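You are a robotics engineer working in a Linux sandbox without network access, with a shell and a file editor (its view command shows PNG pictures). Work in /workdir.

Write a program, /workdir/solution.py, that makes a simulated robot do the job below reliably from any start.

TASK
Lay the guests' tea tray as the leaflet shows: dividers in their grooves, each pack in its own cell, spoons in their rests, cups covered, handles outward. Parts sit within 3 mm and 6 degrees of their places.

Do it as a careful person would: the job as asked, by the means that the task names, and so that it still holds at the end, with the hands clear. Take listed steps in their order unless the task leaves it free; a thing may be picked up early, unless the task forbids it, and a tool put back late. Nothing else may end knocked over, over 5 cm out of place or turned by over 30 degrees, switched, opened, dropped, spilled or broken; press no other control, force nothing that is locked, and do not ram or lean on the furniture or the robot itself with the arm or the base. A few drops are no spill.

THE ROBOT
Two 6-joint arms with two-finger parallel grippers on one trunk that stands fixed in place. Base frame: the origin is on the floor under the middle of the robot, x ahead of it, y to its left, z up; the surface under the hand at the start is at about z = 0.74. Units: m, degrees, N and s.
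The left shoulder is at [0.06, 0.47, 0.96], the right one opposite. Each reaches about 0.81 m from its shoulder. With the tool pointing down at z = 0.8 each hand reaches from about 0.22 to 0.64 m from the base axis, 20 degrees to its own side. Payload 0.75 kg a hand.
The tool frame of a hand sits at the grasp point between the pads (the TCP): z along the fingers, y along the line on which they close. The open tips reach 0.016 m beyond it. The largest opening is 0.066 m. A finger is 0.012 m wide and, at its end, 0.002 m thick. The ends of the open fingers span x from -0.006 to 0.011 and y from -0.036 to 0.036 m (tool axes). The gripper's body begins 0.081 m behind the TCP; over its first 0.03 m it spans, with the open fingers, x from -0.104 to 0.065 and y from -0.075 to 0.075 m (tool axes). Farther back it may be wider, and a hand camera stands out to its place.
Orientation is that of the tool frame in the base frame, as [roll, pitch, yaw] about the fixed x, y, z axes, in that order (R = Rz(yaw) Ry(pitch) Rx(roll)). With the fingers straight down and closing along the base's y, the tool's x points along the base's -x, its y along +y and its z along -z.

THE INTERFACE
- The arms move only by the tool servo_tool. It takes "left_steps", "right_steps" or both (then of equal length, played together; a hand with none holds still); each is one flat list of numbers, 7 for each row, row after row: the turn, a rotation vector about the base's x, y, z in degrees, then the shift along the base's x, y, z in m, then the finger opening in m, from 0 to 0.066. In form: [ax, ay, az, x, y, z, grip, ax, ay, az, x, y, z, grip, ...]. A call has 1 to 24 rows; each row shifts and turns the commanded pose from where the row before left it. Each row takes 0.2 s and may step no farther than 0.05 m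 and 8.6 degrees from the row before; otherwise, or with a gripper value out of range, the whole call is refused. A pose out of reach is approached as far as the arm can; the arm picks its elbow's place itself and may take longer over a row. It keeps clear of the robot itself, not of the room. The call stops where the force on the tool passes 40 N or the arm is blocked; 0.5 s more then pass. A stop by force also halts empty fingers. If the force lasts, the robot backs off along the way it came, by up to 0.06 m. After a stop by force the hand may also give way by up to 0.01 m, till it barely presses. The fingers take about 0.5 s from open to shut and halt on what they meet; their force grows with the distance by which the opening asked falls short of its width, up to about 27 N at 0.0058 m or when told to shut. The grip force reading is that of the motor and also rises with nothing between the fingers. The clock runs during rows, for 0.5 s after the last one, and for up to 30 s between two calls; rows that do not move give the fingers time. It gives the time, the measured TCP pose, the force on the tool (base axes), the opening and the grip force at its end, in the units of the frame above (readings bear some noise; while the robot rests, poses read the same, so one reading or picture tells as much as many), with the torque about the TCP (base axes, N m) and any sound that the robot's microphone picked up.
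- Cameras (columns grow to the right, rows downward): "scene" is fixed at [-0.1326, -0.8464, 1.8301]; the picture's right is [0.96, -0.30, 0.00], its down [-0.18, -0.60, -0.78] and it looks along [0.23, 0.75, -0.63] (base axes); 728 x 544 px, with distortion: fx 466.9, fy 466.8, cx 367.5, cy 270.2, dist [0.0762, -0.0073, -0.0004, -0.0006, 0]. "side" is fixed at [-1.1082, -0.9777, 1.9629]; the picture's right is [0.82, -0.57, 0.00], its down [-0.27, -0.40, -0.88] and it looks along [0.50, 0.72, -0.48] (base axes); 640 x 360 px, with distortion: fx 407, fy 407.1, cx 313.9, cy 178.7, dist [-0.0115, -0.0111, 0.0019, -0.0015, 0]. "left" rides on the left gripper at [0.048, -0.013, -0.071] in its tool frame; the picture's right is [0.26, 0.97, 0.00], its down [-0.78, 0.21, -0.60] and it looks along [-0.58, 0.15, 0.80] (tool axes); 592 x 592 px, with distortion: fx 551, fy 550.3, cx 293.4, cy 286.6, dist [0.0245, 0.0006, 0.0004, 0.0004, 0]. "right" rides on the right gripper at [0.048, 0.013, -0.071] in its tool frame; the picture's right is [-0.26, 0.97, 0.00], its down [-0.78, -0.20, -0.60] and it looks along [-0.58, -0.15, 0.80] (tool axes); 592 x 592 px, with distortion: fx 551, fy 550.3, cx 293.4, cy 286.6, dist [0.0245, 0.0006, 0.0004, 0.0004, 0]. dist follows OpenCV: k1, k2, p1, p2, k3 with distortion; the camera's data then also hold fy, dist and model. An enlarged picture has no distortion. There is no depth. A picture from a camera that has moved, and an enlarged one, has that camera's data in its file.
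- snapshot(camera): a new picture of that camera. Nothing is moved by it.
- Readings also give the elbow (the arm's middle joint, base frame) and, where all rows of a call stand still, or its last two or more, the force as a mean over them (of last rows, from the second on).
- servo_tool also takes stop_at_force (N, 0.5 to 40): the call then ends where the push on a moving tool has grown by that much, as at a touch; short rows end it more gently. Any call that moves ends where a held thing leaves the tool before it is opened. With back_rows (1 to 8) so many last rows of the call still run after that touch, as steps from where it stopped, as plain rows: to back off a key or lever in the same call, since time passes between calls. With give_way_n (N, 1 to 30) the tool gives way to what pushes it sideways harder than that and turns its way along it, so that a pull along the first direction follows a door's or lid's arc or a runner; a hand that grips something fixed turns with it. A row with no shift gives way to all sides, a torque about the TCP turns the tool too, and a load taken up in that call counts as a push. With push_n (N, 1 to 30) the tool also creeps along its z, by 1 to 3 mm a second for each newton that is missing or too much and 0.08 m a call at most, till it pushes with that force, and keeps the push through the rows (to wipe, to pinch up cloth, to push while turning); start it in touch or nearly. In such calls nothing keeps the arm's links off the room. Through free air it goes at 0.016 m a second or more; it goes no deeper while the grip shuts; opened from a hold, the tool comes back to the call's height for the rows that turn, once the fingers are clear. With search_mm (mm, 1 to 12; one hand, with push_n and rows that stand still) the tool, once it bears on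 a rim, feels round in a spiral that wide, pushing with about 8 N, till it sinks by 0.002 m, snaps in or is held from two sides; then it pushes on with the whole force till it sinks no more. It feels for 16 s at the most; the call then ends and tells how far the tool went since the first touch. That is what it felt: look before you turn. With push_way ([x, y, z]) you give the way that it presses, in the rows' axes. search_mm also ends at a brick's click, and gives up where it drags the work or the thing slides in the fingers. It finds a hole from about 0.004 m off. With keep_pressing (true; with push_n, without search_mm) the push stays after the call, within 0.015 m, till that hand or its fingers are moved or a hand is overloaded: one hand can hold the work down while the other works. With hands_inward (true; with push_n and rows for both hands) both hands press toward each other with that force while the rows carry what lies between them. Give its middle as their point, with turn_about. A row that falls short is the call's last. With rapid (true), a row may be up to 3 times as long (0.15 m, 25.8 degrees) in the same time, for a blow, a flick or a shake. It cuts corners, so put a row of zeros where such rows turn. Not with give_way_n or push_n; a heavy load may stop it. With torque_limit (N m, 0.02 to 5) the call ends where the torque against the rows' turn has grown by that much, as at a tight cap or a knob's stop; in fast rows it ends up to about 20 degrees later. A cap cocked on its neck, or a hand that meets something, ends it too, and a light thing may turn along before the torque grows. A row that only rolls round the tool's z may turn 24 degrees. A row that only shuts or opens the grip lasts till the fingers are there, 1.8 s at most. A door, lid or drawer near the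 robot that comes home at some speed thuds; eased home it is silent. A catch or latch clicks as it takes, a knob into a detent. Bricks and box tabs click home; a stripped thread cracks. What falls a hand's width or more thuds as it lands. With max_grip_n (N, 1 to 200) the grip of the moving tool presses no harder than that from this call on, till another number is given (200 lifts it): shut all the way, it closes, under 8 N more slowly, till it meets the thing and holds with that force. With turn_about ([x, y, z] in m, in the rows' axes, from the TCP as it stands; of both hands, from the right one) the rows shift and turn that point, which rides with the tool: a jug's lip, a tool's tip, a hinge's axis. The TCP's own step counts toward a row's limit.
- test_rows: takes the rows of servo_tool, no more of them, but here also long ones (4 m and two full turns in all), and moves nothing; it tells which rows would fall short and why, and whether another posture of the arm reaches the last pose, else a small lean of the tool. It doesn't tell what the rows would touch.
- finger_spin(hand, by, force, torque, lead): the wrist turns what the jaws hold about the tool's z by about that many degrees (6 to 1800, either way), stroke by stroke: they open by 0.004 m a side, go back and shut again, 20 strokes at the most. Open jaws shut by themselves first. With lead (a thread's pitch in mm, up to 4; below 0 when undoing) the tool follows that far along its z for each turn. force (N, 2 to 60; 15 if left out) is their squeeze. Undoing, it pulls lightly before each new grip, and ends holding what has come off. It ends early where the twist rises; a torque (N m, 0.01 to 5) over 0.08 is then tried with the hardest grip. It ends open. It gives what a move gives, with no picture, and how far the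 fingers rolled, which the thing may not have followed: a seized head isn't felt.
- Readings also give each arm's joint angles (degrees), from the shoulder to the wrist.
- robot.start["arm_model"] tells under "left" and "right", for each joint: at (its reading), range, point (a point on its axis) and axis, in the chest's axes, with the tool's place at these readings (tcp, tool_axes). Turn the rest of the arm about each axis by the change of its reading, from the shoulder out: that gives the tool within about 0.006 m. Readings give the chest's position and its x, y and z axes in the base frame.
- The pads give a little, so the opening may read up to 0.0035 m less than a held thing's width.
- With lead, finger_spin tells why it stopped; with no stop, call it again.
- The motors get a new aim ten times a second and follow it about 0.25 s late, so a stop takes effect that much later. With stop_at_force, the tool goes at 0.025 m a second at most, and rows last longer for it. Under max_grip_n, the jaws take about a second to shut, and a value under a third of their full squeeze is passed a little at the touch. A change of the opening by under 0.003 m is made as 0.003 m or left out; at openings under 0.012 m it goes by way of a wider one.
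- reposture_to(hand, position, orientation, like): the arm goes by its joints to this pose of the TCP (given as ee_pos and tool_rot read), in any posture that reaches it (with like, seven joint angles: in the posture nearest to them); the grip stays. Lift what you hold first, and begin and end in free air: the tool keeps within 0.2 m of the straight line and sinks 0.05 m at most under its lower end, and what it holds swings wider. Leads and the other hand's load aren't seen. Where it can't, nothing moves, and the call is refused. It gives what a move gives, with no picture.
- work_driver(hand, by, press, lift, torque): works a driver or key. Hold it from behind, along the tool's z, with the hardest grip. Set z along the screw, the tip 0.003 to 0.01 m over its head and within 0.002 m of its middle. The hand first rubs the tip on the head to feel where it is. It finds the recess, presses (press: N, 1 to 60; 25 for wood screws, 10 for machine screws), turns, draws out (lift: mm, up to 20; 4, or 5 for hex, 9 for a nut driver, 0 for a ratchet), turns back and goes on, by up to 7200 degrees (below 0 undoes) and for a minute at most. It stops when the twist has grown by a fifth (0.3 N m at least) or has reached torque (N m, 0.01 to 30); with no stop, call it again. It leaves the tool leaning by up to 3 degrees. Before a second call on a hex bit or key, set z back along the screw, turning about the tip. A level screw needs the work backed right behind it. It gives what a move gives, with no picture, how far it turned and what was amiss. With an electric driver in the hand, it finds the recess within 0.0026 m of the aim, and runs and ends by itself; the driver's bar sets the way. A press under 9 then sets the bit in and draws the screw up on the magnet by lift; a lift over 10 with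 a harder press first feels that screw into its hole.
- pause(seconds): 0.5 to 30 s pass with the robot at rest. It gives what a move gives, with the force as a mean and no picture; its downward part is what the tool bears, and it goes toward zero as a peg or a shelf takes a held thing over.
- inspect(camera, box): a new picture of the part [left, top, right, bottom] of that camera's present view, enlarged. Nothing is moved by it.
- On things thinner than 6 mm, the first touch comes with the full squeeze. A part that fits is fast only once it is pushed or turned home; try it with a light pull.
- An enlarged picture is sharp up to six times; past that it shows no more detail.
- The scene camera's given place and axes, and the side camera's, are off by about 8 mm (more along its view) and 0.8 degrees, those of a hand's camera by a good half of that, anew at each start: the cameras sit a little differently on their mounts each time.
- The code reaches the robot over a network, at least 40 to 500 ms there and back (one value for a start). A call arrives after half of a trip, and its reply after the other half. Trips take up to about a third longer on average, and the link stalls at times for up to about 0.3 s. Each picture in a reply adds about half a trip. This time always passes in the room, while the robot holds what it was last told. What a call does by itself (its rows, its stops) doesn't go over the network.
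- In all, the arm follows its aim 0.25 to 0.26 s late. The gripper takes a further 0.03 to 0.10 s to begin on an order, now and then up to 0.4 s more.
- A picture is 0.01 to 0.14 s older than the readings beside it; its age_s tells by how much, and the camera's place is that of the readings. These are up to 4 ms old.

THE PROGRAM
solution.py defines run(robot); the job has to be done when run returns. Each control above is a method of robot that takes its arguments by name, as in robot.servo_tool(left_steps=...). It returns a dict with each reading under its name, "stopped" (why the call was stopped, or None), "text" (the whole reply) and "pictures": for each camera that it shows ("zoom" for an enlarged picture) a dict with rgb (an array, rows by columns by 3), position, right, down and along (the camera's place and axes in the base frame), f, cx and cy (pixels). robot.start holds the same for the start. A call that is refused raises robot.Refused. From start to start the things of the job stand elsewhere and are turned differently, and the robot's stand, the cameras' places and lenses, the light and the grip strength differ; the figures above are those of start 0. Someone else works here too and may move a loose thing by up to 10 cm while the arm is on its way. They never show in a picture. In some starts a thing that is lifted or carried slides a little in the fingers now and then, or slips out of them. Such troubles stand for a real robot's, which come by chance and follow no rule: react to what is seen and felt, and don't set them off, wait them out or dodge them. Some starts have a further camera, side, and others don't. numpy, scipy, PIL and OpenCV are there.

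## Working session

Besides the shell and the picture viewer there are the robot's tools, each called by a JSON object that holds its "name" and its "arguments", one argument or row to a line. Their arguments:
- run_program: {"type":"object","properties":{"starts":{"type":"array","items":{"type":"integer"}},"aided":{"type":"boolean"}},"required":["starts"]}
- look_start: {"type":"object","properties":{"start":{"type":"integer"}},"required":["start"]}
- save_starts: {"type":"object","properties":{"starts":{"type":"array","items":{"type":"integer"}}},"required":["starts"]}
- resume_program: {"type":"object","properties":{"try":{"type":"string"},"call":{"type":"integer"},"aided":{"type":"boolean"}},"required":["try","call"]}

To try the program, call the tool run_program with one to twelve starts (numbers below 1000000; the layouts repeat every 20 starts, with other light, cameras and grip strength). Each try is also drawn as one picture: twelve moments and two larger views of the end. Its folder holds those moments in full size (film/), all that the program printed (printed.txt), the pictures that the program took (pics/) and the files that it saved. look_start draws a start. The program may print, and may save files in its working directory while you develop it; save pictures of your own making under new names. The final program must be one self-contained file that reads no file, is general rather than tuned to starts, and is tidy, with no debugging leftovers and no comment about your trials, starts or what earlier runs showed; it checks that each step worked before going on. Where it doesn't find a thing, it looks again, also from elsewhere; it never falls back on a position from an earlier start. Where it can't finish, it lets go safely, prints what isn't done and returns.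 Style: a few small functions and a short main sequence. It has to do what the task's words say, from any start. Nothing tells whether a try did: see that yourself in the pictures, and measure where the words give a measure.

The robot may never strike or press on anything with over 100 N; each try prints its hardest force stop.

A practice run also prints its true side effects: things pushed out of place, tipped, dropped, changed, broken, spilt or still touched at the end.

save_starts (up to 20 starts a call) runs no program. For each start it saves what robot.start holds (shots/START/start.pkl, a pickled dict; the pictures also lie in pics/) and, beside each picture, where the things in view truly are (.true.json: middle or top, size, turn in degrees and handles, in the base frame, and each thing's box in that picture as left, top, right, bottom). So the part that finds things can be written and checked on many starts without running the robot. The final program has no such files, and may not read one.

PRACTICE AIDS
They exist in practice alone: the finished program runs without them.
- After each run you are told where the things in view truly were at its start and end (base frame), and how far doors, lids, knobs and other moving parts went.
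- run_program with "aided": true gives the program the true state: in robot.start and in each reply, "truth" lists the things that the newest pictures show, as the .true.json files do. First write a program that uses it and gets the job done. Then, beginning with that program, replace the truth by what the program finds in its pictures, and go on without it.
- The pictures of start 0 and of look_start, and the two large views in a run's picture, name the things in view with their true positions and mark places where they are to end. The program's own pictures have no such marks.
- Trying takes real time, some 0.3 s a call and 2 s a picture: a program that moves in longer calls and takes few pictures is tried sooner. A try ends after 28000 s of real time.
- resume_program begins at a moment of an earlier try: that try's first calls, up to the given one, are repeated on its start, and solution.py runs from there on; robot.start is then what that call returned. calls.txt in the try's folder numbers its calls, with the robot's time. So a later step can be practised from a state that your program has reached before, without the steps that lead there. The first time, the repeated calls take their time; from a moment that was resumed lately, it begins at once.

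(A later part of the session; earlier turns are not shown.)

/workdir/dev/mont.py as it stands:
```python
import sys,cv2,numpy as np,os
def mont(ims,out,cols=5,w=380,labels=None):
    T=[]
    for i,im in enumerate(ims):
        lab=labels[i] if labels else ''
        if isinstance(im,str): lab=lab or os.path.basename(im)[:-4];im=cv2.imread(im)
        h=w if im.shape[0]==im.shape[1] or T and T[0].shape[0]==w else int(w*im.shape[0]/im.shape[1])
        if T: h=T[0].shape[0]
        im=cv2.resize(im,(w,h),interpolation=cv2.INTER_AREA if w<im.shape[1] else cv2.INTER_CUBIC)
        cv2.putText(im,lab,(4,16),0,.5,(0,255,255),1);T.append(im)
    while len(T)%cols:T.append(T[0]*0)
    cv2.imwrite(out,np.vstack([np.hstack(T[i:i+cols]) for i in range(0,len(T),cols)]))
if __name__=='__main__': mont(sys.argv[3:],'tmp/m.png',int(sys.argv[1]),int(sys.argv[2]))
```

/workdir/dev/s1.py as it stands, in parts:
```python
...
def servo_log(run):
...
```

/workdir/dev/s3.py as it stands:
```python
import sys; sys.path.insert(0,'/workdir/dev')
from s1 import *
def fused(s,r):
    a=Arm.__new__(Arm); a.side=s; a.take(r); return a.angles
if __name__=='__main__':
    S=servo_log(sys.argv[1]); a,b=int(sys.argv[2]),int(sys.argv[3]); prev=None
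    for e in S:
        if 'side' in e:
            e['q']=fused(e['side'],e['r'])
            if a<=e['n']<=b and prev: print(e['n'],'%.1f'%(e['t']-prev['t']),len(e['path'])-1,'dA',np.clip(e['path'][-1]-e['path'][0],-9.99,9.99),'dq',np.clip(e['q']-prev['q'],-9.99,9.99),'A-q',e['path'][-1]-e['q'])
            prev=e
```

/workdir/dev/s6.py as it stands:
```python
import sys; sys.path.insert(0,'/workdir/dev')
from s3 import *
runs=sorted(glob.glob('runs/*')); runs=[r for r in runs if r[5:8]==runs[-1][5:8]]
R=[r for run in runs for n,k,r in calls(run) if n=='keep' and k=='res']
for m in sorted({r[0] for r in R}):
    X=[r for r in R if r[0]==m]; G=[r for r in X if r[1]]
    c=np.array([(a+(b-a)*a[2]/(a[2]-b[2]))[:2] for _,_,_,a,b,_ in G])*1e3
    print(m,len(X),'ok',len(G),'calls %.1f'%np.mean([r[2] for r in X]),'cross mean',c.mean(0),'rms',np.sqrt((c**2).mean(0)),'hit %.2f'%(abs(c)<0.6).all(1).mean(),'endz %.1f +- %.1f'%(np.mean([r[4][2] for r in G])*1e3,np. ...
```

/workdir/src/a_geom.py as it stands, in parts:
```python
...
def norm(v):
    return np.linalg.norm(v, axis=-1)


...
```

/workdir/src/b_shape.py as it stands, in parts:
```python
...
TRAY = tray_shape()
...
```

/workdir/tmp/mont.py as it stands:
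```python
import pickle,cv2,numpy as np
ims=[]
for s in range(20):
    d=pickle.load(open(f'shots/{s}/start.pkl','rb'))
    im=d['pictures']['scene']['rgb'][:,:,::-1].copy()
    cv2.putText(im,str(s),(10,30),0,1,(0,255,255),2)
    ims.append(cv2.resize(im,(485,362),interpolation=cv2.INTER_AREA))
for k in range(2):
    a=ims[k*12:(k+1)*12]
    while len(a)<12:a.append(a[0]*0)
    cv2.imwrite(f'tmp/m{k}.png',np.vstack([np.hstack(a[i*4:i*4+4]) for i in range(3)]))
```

{"name": "run_program", "arguments": {
  "starts": [17,6]
}}

```text
start 17: the program ran to its end; ended at 814 s after 562 calls; force stops 0; side effects: none; picture: runs/021_start17/film.png
truly, at the start (base frame, m): tea tray middle [0.454, 0.024, 0.765], turned -89.0 degrees; divider middle [0.471, 0.438, 0.772], turned -90.0 degrees; divider middle [0.471, 0.363, 0.772], turned -90.0 degrees; divider middle [0.471, 0.288, 0.772], turned -90.0 degrees; green tea pack middle [0.576, 0.331, 0.781], turned -90.0 degrees; breakfast tea pack middle [0.576, 0.459, 0.781], turned -90.0 degrees; coffee pack middle [0.576, 0.267, 0.781], turned -90.0 degrees; sugar pack middle [0.576, 0.395, 0.781], turned -90.0 degrees; tea cup middle [0.583, -0.298, 0.781], turned 31.0 degrees; cup cover middle [0.469, -0.382, 0.762], turned -93.0 degrees; milk portion middle [0.368, 0.432, 0.762], turned 98.0 degrees; coffee spoon middle [0.389, -0.217, 0.761], turned -93.0 degrees; tea cup middle [0.564, -0.43, 0.781], turned -145.0 degrees; cup cover middle [0.325, -0.341, 0.762], turned -72.0 degrees; milk portion middle [0.344, 0.355, 0.762], turned 149.0 degrees; coffee spoon middle [0.385, -0.272, 0.761], turned -93.0 degrees
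truly, at the end (base frame, m): tea tray middle [0.515, 0.018, 0.765], turned -94.0 degrees; divider middle [0.471, 0.438, 0.772], turned -90.0 degrees; divider middle [0.471, 0.363, 0.772], turned -90.0 degrees; divider middle [0.471, 0.288, 0.772], turned -90.0 degrees; green tea pack middle [0.576, 0.331, 0.781], turned -90.0 degrees; breakfast tea pack middle [0.576, 0.459, 0.781], turned -90.0 degrees; coffee pack middle [0.576, 0.267, 0.781], turned -90.0 degrees; sugar pack middle [0.576, 0.395, 0.781], turned -90.0 degrees; tea cup middle [0.583, -0.298, 0.781], turned 31.0 degrees; cup cover middle [0.469, -0.382, 0.762], turned -93.0 degrees; milk portion middle [0.368, 0.432, 0.762], turned 98.0 degrees; coffee spoon middle [0.389, -0.217, 0.761], turned -93.0 degrees; tea cup middle [0.564, -0.43, 0.781], turned -145.0 degrees; cup cover middle [0.325, -0.341, 0.762], turned -72.0 degrees; milk portion middle [0.344, 0.355, 0.762], turned 149.0 degrees; coffee spoon middle [0.385, -0.272, 0.761], turned -93.0 degrees
cpu 3 s, 93 MB

start 6: the program ran to its end; ended at 799 s after 598 calls; force stops 0; side effects: none; picture: runs/021_start6/film.png
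truly, at the start (base frame, m): tea tray middle [0.378, 0.139, 0.765], turned -90.0 degrees; divider middle [0.423, 0.532, 0.772], turned -93.0 degrees; divider middle [0.418, 0.458, 0.772], turned -93.0 degrees; divider middle [0.414, 0.383, 0.772], turned -93.0 degrees; green tea pack middle [0.551, 0.417, 0.781], turned -9.0 degrees; breakfast tea pack middle [0.529, 0.547, 0.781], turned -93.0 degrees; coffee pack middle [0.574, 0.34, 0.779], turned 108.0 degrees; sugar pack middle [0.525, 0.483, 0.781], turned -93.0 degrees; tea cup middle [0.565, -0.121, 0.781], turned -99.0 degrees; cup cover middle [0.43, -0.287, 0.762], turned 82.0 degrees; coffee spoon middle [0.345, -0.098, 0.761], turned -97.0 degrees; tea cup middle [0.527, -0.261, 0.781], turned 4.0 degrees; cup cover middle [0.317, -0.305, 0.762], turned 40.0 degrees; milk portion middle [0.295, 0.407, 0.762], turned -5.0 degrees; coffee spoon middle [0.339, -0.153, 0.761], turned -97.0 degrees; sealed water bottle middle [0.443, -0.161, 0.819], turned -97.0 degrees
truly, at the end (base frame, m): tea tray middle [0.378, 0.139, 0.765], turned -90.0 degrees; divider middle [0.423, 0.532, 0.772], turned -93.0 degrees; divider middle [0.418, 0.458, 0.772], turned -93.0 degrees; divider middle [0.414, 0.383, 0.772], turned -93.0 degrees; green tea pack middle [0.551, 0.417, 0.781], turned -9.0 degrees; breakfast tea pack middle [0.529, 0.547, 0.781], turned -93.0 degrees; coffee pack middle [0.574, 0.34, 0.779], turned 108.0 degrees; sugar pack middle [0.525, 0.483, 0.781], turned -93.0 degrees; tea cup middle [0.565, -0.121, 0.781], turned -99.0 degrees; cup cover middle [0.43, -0.287, 0.762], turned 82.0 degrees; milk portion middle [0.31, 0.561, 0.762], turned 111.0 degrees; coffee spoon middle [0.345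, -0.098, 0.761], turned -97.0 degrees; tea cup middle [0.527, -0.261, 0.781], turned 4.0 degrees; cup cover middle [0.317, -0.305, 0.762], turned 40.0 degrees; milk portion middle [0.295, 0.407, 0.762], turned -5.0 degrees; coffee spoon middle [0.339, -0.153, 0.761], turned -97.0 degrees
cpu 3 s, 93 MB
```

```bash
cd /workdir && python dev/s6.py
```

```text
0 32 ok 28 calls 7.4 cross mean [ 0.25 -0.17] rms [ 0.79  0.90] hit 0.79 endz -1.7 +- 1.3 dq [-0.00  0.43  0.04 -0.02 -0.07  0.01] [ 0.03  0.23  0.11  0.08  0.21  0.11]
1 32 ok 28 calls 6.3 cross mean [ 0.17 -0.06] rms [ 0.41  0.47] hit 0.79 endz -1.9 +- 1.4 dq [ 0.00  0.43  0.04 -0.02 -0.05 -0.00] [ 0.02  0.24  0.17  0.08  0.25  0.08]
2 32 ok 27 calls 7.3 cross mean [ 1.26 -1.13] rms [ 5.62  5.60] hit 0.81 endz -2.2 +- 1.3 dq [ 0.00  0.45  0.03 -0.04 -0.09  0.01] [ 0.02  0.17  0.10  0.11  0.16  0.08]
3 32 ok 26 calls 7.1 cross mean [ 0.31 -0.24] rms [ 0.61  0.57] hit 0.69 endz -1.9 +- 1.0 dq [-0.00  0.47  0.05 -0.03 -0.19  0.02] [ 0.02  0.14  0.16  0.09  0.29  0.15]
```

```bash
cd /workdir && python - <<'EOF'
import sys; sys.path.insert(0,'/workdir/dev')
from s3 import *
S=[e for e in servo_log('runs/021_start17') if e.get('side')=='left']
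z=np.array([e['read'][2,3] for e in S]); print(z.min(), [ (e['n'],e['t'],e['read'][:3,3]) for e in S if e['read'][2,3]<0.84][:5]); f=np.array([norm(e['f']) for e in S]); print(np.sort(f)[-5:])
print([e['r']['text'].split('\n')[-1][:100] for e in S if 'chest axes' not in e['r']['text'].split('\n')[-1]][:5])
EOF
ls runs/021_start17 runs/021_start17/film; python dev/mont.py 4 360 runs/021_start17/film/*.png
```

```text
0.8437 []
[ 9.53  9.91 10.19 12.03 12.42]
[]
runs/021_start17:
calls.txt
film
film.png
log.pkl
notes.txt
pics
printed.txt
solution.py

runs/021_start17/film:
00_0s.png
01_34s.png
02_68s.png
03_91s.png
04_138s.png
05_192s.png
06_267s.png
07_370s.png
08_509s.png
09_596s.png
10_702s.png
11_814s.png
```

View /workdir/tmp/m.png

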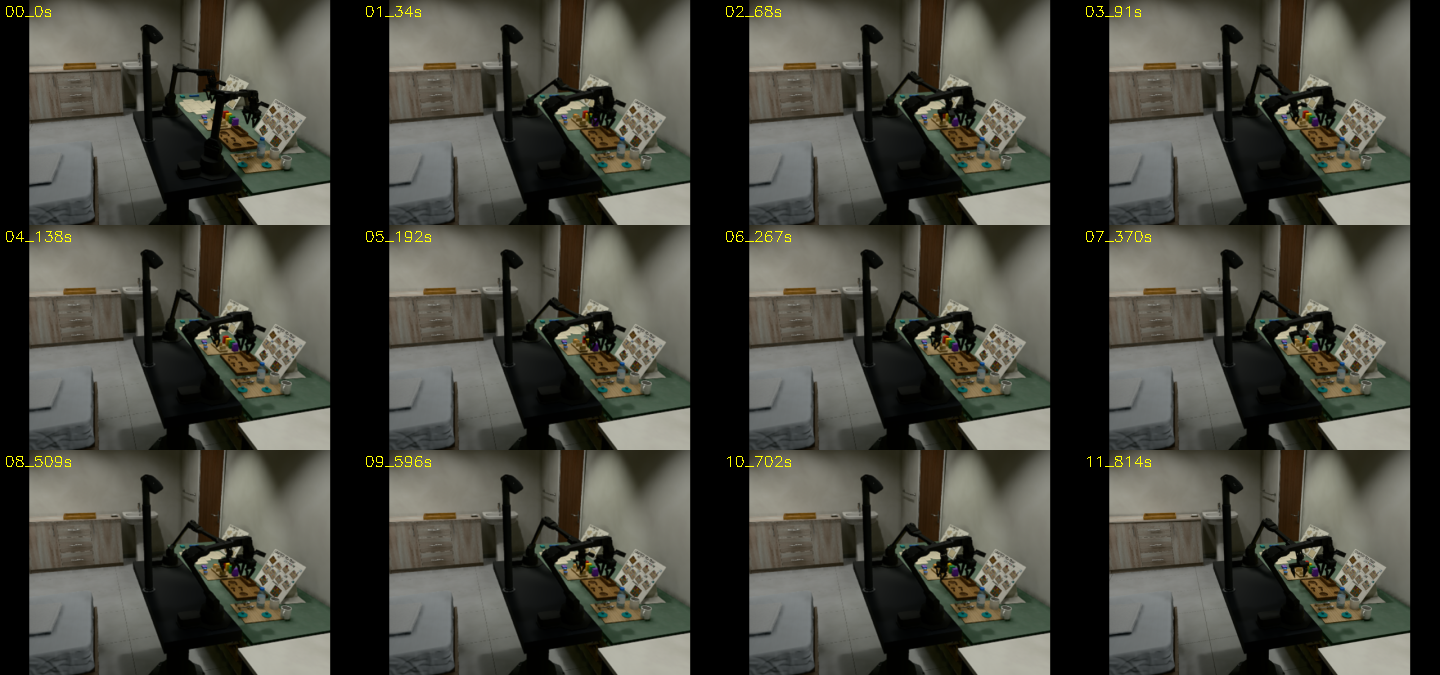

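```bash
cd /workdir
cat src/e_look.py src/f_calibrate.py; grep -n "fit(" src/[e-h]*.py | grep -v "def " | cut -c1-60 | head -20
```

```text
# ---------------------------------------------------------------- choosing where to look from

def grid(xs, ys, step, z=0.0):
    x, y = np.meshgrid(np.arange(*xs, step), np.arange(*ys, step), indexing="ij")
    return np.stack([x, y, np.full_like(x, z)], -1)


@functools.cache
def outlooks(side):
    """Tool poses high above everything on the table, in all manner of directions."""
    u = np.random.default_rng(0).uniform((-40, 0.2, 0.94, -45, -25, -180), (80, 0.58, 1.16, 30, 25, 180), (3200, 6)).T
    T = (shift(*shoulder(side)[:2]) @ turn("z", SIGN[side] * u[0]) @ shift(u[1], 0, u[2])
         @ turn("x", u[4]) @ turn("y", 180 - u[3]) @ turn("z", u[5]))
    hand, q = moved(T, PALM.corners), inverse(side, T)
    safe = (hand[..., 2].min(1) > 0.94) & (hand[..., 0].max(1) < 0.66) & (T[:, 0, 3] > 0.2)
    return T[safe & (slack(q) > 8) & (abs(q[:, 3]) < 60) & (q[:, 4] > 30)]


def best_outlook(arm, points, earlier, near):
    """The tool pose that adds most to what the earlier views show of the points."""
    T = outlooks(arm.side)
    cameras, lens = T @ arm.mount, arm.lens
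    rays = cameras[:, None, :3, 3] - points
    worth = lens.shows(lens.project(moved(lens.pose @ inv(cameras), points))) * unit(rays)[..., 2] * np.minimum(1, near / norm(rays))
    for view in earlier:
        apart = norm(unit(rays) - unit(view.pose[:3, 3] - points))
        worth = worth * np.where(view.shows(view.project(points)), np.clip(apart, 0.15, 0.55), 1)
    effort = abs(arm.solve(T) - arm.angles).max(1)
    return T[(worth.sum(1) / (1 + effort / 400)).argmax()]



# ---------------------------------------------------------------- calibration

AREA = (0.2, 0.76), (-0.56, 0.72)
STAGES = ((12, 8, 5, 3, 2), spread(2, 10)), ((6, 4, 2, 1), spread(1, 4)), ((2, 1, 1), spread(0.5, 2))


def calibrate_camera(arm, views):
    """Finds the camera's seat from the fingers' outline, and its colour cast from the table."""
    still = copy.copy(views[0])
    still.rgb = np.minimum(np.sort([view.rgb for view in views], 0)[-2], 110)
    still.pose, still.blind = arm.given_mount, 0 * still.blind
    fits = [fit(fingers(66), shift(*start), [still], (12, 8, 5, 3, 2, 1, 1), spread(0.4, 5))
            for start in itertools.product((-6 * MM, 0, 6 * MM), repeat=3)]
    arm.mount = inv(max(fits, key=lambda f: f[1])[0]) @ arm.given_mount
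    arm.lens.pose = arm.mount
    arm.lens.mask(fingers(66), np.eye(4), 1 * MM)
    tints = []
    for view in views:
        view.pose, view.blind = arm.camera(view), arm.lens.blind
        pixels = view.project(grid((0.3, 0.7), (-0.5, 0.6), 0.01, TABLE))
        u, v = pixels[view.shows(pixels)].astype(int).T
        tints.append(cv2.blur(view.rgb, (5, 5))[v, u] + 1.0)
    tints = np.vstack(tints)
    tints = tints[tints[:, 1] > 30] / tints[tints[:, 1] > 30, 1:2]
    arm.cast = np.float32(np.median(tints[tints[:, 0] < np.percentile(tints[:, 0], 35)], 0) / (0.83, 1, 0.84))


def align_views(arms, views):
    """Rough joint offsets: those with which all views show the wood in the same places."""
    points = grid(*AREA, 0.012, TABLE + 0.014)

    def disagreement(x, woods):
        values = []
        for view, wood in zip(views, woods):
            view.arm.errors[:6] = x.reshape(-1, 6)[arms.index(view.arm)]
            view.pose = view.arm.camera(view)
            values.append(cv2.remap(wood, np.float32(view.project(points) / 2), None, cv2.INTER_LINEAR))
        wood, seen = np.moveaxis(values, -1, 0)
        mean = wood.sum(0) / (seen.sum(0) + 1e-3)
        return np.r_[(wood - mean * seen).ravel(), x / np.tile(ERROR_SPREAD[:6], 2)]

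    x = np.zeros(12)
    for blur in (12, 5):
        woods = []
        for view in views:
            seen = np.pad(view.blind[16:-16:2, 16:-16:2] == 0, 8)
            woods.append(cv2.GaussianBlur(np.float32(np.dstack([view.coloured("wood") & seen, seen])), (0, 0), blur))
        for _ in range(5):
            r = disagreement(x, woods)
            J = np.array([disagreement(x + 0.2 * e, woods) - r for e in np.eye(12)]).T / 0.2
            x = x - np.linalg.solve(J.T @ J, J.T @ r)
    disagreement(x, woods)


def find_slab(views, shape, ys, yaws, taken=()):
    """The pose on the table at which a wooden slab best covers the wood, and the table lies round it."""
    step, points = 0.005, grid(*AREA, 0.005, TABLE + 0.014)
    evidence = np.float32(votes(views, "wood", points) - votes(views, "table", points))
    for other, T in taken:
        evidence[other.depth(moved(inv(T), points - (0, 0, 0.01)).reshape(-1, 3)).reshape(evidence.shape) > 0] = -0.3
    best = []
    for yaw in yaws:
        local = moved(turn("z", -yaw), grid((-0.25, 0.251), (-0.25, 0.251), step))[..., :2]
        outside = (abs(local) - shape.corners[:, :2].max(0)).max(-1)
        template = np.float32(np.clip(-outside / step, -1, 1) * np.where(abs(outside) < 0.02, 1, 0.3 * (outside < 0)))
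        match = cv2.filter2D(evidence, -1, template, borderType=cv2.BORDER_CONSTANT)
        match[(points[..., 1] < ys[0]) | (points[..., 1] > ys[1])] = -np.inf
        best.append((match.max(), yaw, *points.reshape(-1, 3)[match.argmax(), :2]))
    _, yaw, x, y = max(best)
    return shift(x, y, TABLE) @ turn("z", yaw)


def find_fixtures(views):
    """Rough poses of the tray, the board with the rack and the board with the spoons."""
    T = find_slab(views, TRAY, (-0.15, 0.27), range(0, 180, 3))
    found = [(TRAY, max(T, T @ turn("z", 180), key=lambda T: sum(fit(TRAY, T, [view], *STAGES[0])[1] for view in views)))]
    for shape, ys in ((RACK_BOARD, (0.2, 0.7)), (SPOON_BOARD, (-0.55, -0.05))):
        found.append((shape, find_slab(views, shape, ys, range(-135, -45, 3), found)))
    return found


def bundle(arms, views, fixtures, reaches, freedom):
    """Fits the fixtures in each view, then the arms' errors and the fixtures' poses to all these fits."""
    sightings = []
    for view, (k, (shape, T)) in itertools.product(views, enumerate(fixtures)):
        seen, score, information = fit(shape, T, [view], reaches, freedom)
        if score > 0.2:
            doubt = inv(information - np.diag(0.99 * freedom ** -2.0)) * 4 + np.diag(spread(0.1, 0.4) ** 2)
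            sightings.append((views.index(view), k, inv(seen) @ view.pose, np.linalg.cholesky(inv(doubt)).T))

    def state(x):
        for arm, errors in zip(arms, x[:36].reshape(2, 18)):
            arm.errors = errors * ERROR_SPREAD
        for view in views:
            view.pose = view.arm.camera(view)
        return [(shape, shift(dx / 100, dy / 100) @ T @ turn("z", yaw)) for (shape, T), (dx, dy, yaw) in zip(fixtures, x[36:].reshape(-1, 3))]

    def misfit(x):
        poses = state(x)
        return np.array([root @ untwist(back @ inv(views[i].pose) @ poses[k][1]) for i, k, back, root in sightings])

    x = np.r_[np.ravel([arm.errors / ERROR_SPREAD for arm in arms]), np.zeros(3 * len(fixtures))]
    prior = np.diag(np.where(np.arange(len(x)) < 36, 1, 0.01))
    r = misfit(x)
    J = np.stack([misfit(x + 0.01 * e) - r for e in np.eye(len(x))], -1) / 0.01
    for scale in (100, 30, 10, 5, 3, 3, 3):
        weighted = J / (1 + (norm(r) / scale) ** 2)[:, None, None]
        x = x - np.linalg.solve(np.einsum("nij,nik->jk", weighted, J) + prior, np.einsum("nij,ni->j", weighted, r) + prior @ x)
        r = misfit(x)
    return state(x), norm(r)
src/f_calibrate.py:14:    fits = [fit(fingers(66), shift(*st
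src/f_calibrate.py:78:    found = [(TRAY, max(T, T @ turn("z
src/f_calibrate.py:88:        seen, score, information = fit
src/f_calibrate.py:106:    r = misfit(x)
src/f_calibrate.py:107:    J = np.stack([misfit(x + 0.01 * e
src/f_calibrate.py:111:        r = misfit(x)
src/g_find.py:95:        edges = fit(CUP_HANDLE, T, views, (
src/g_find.py:127:    plain = fit(kind.shape, poses[0], view
src/g_find.py:129:        fits = sorted((fit(kind.shape, T, 
src/g_find.py:136:    T, score, _ = fit(kind.shape, T, views
```

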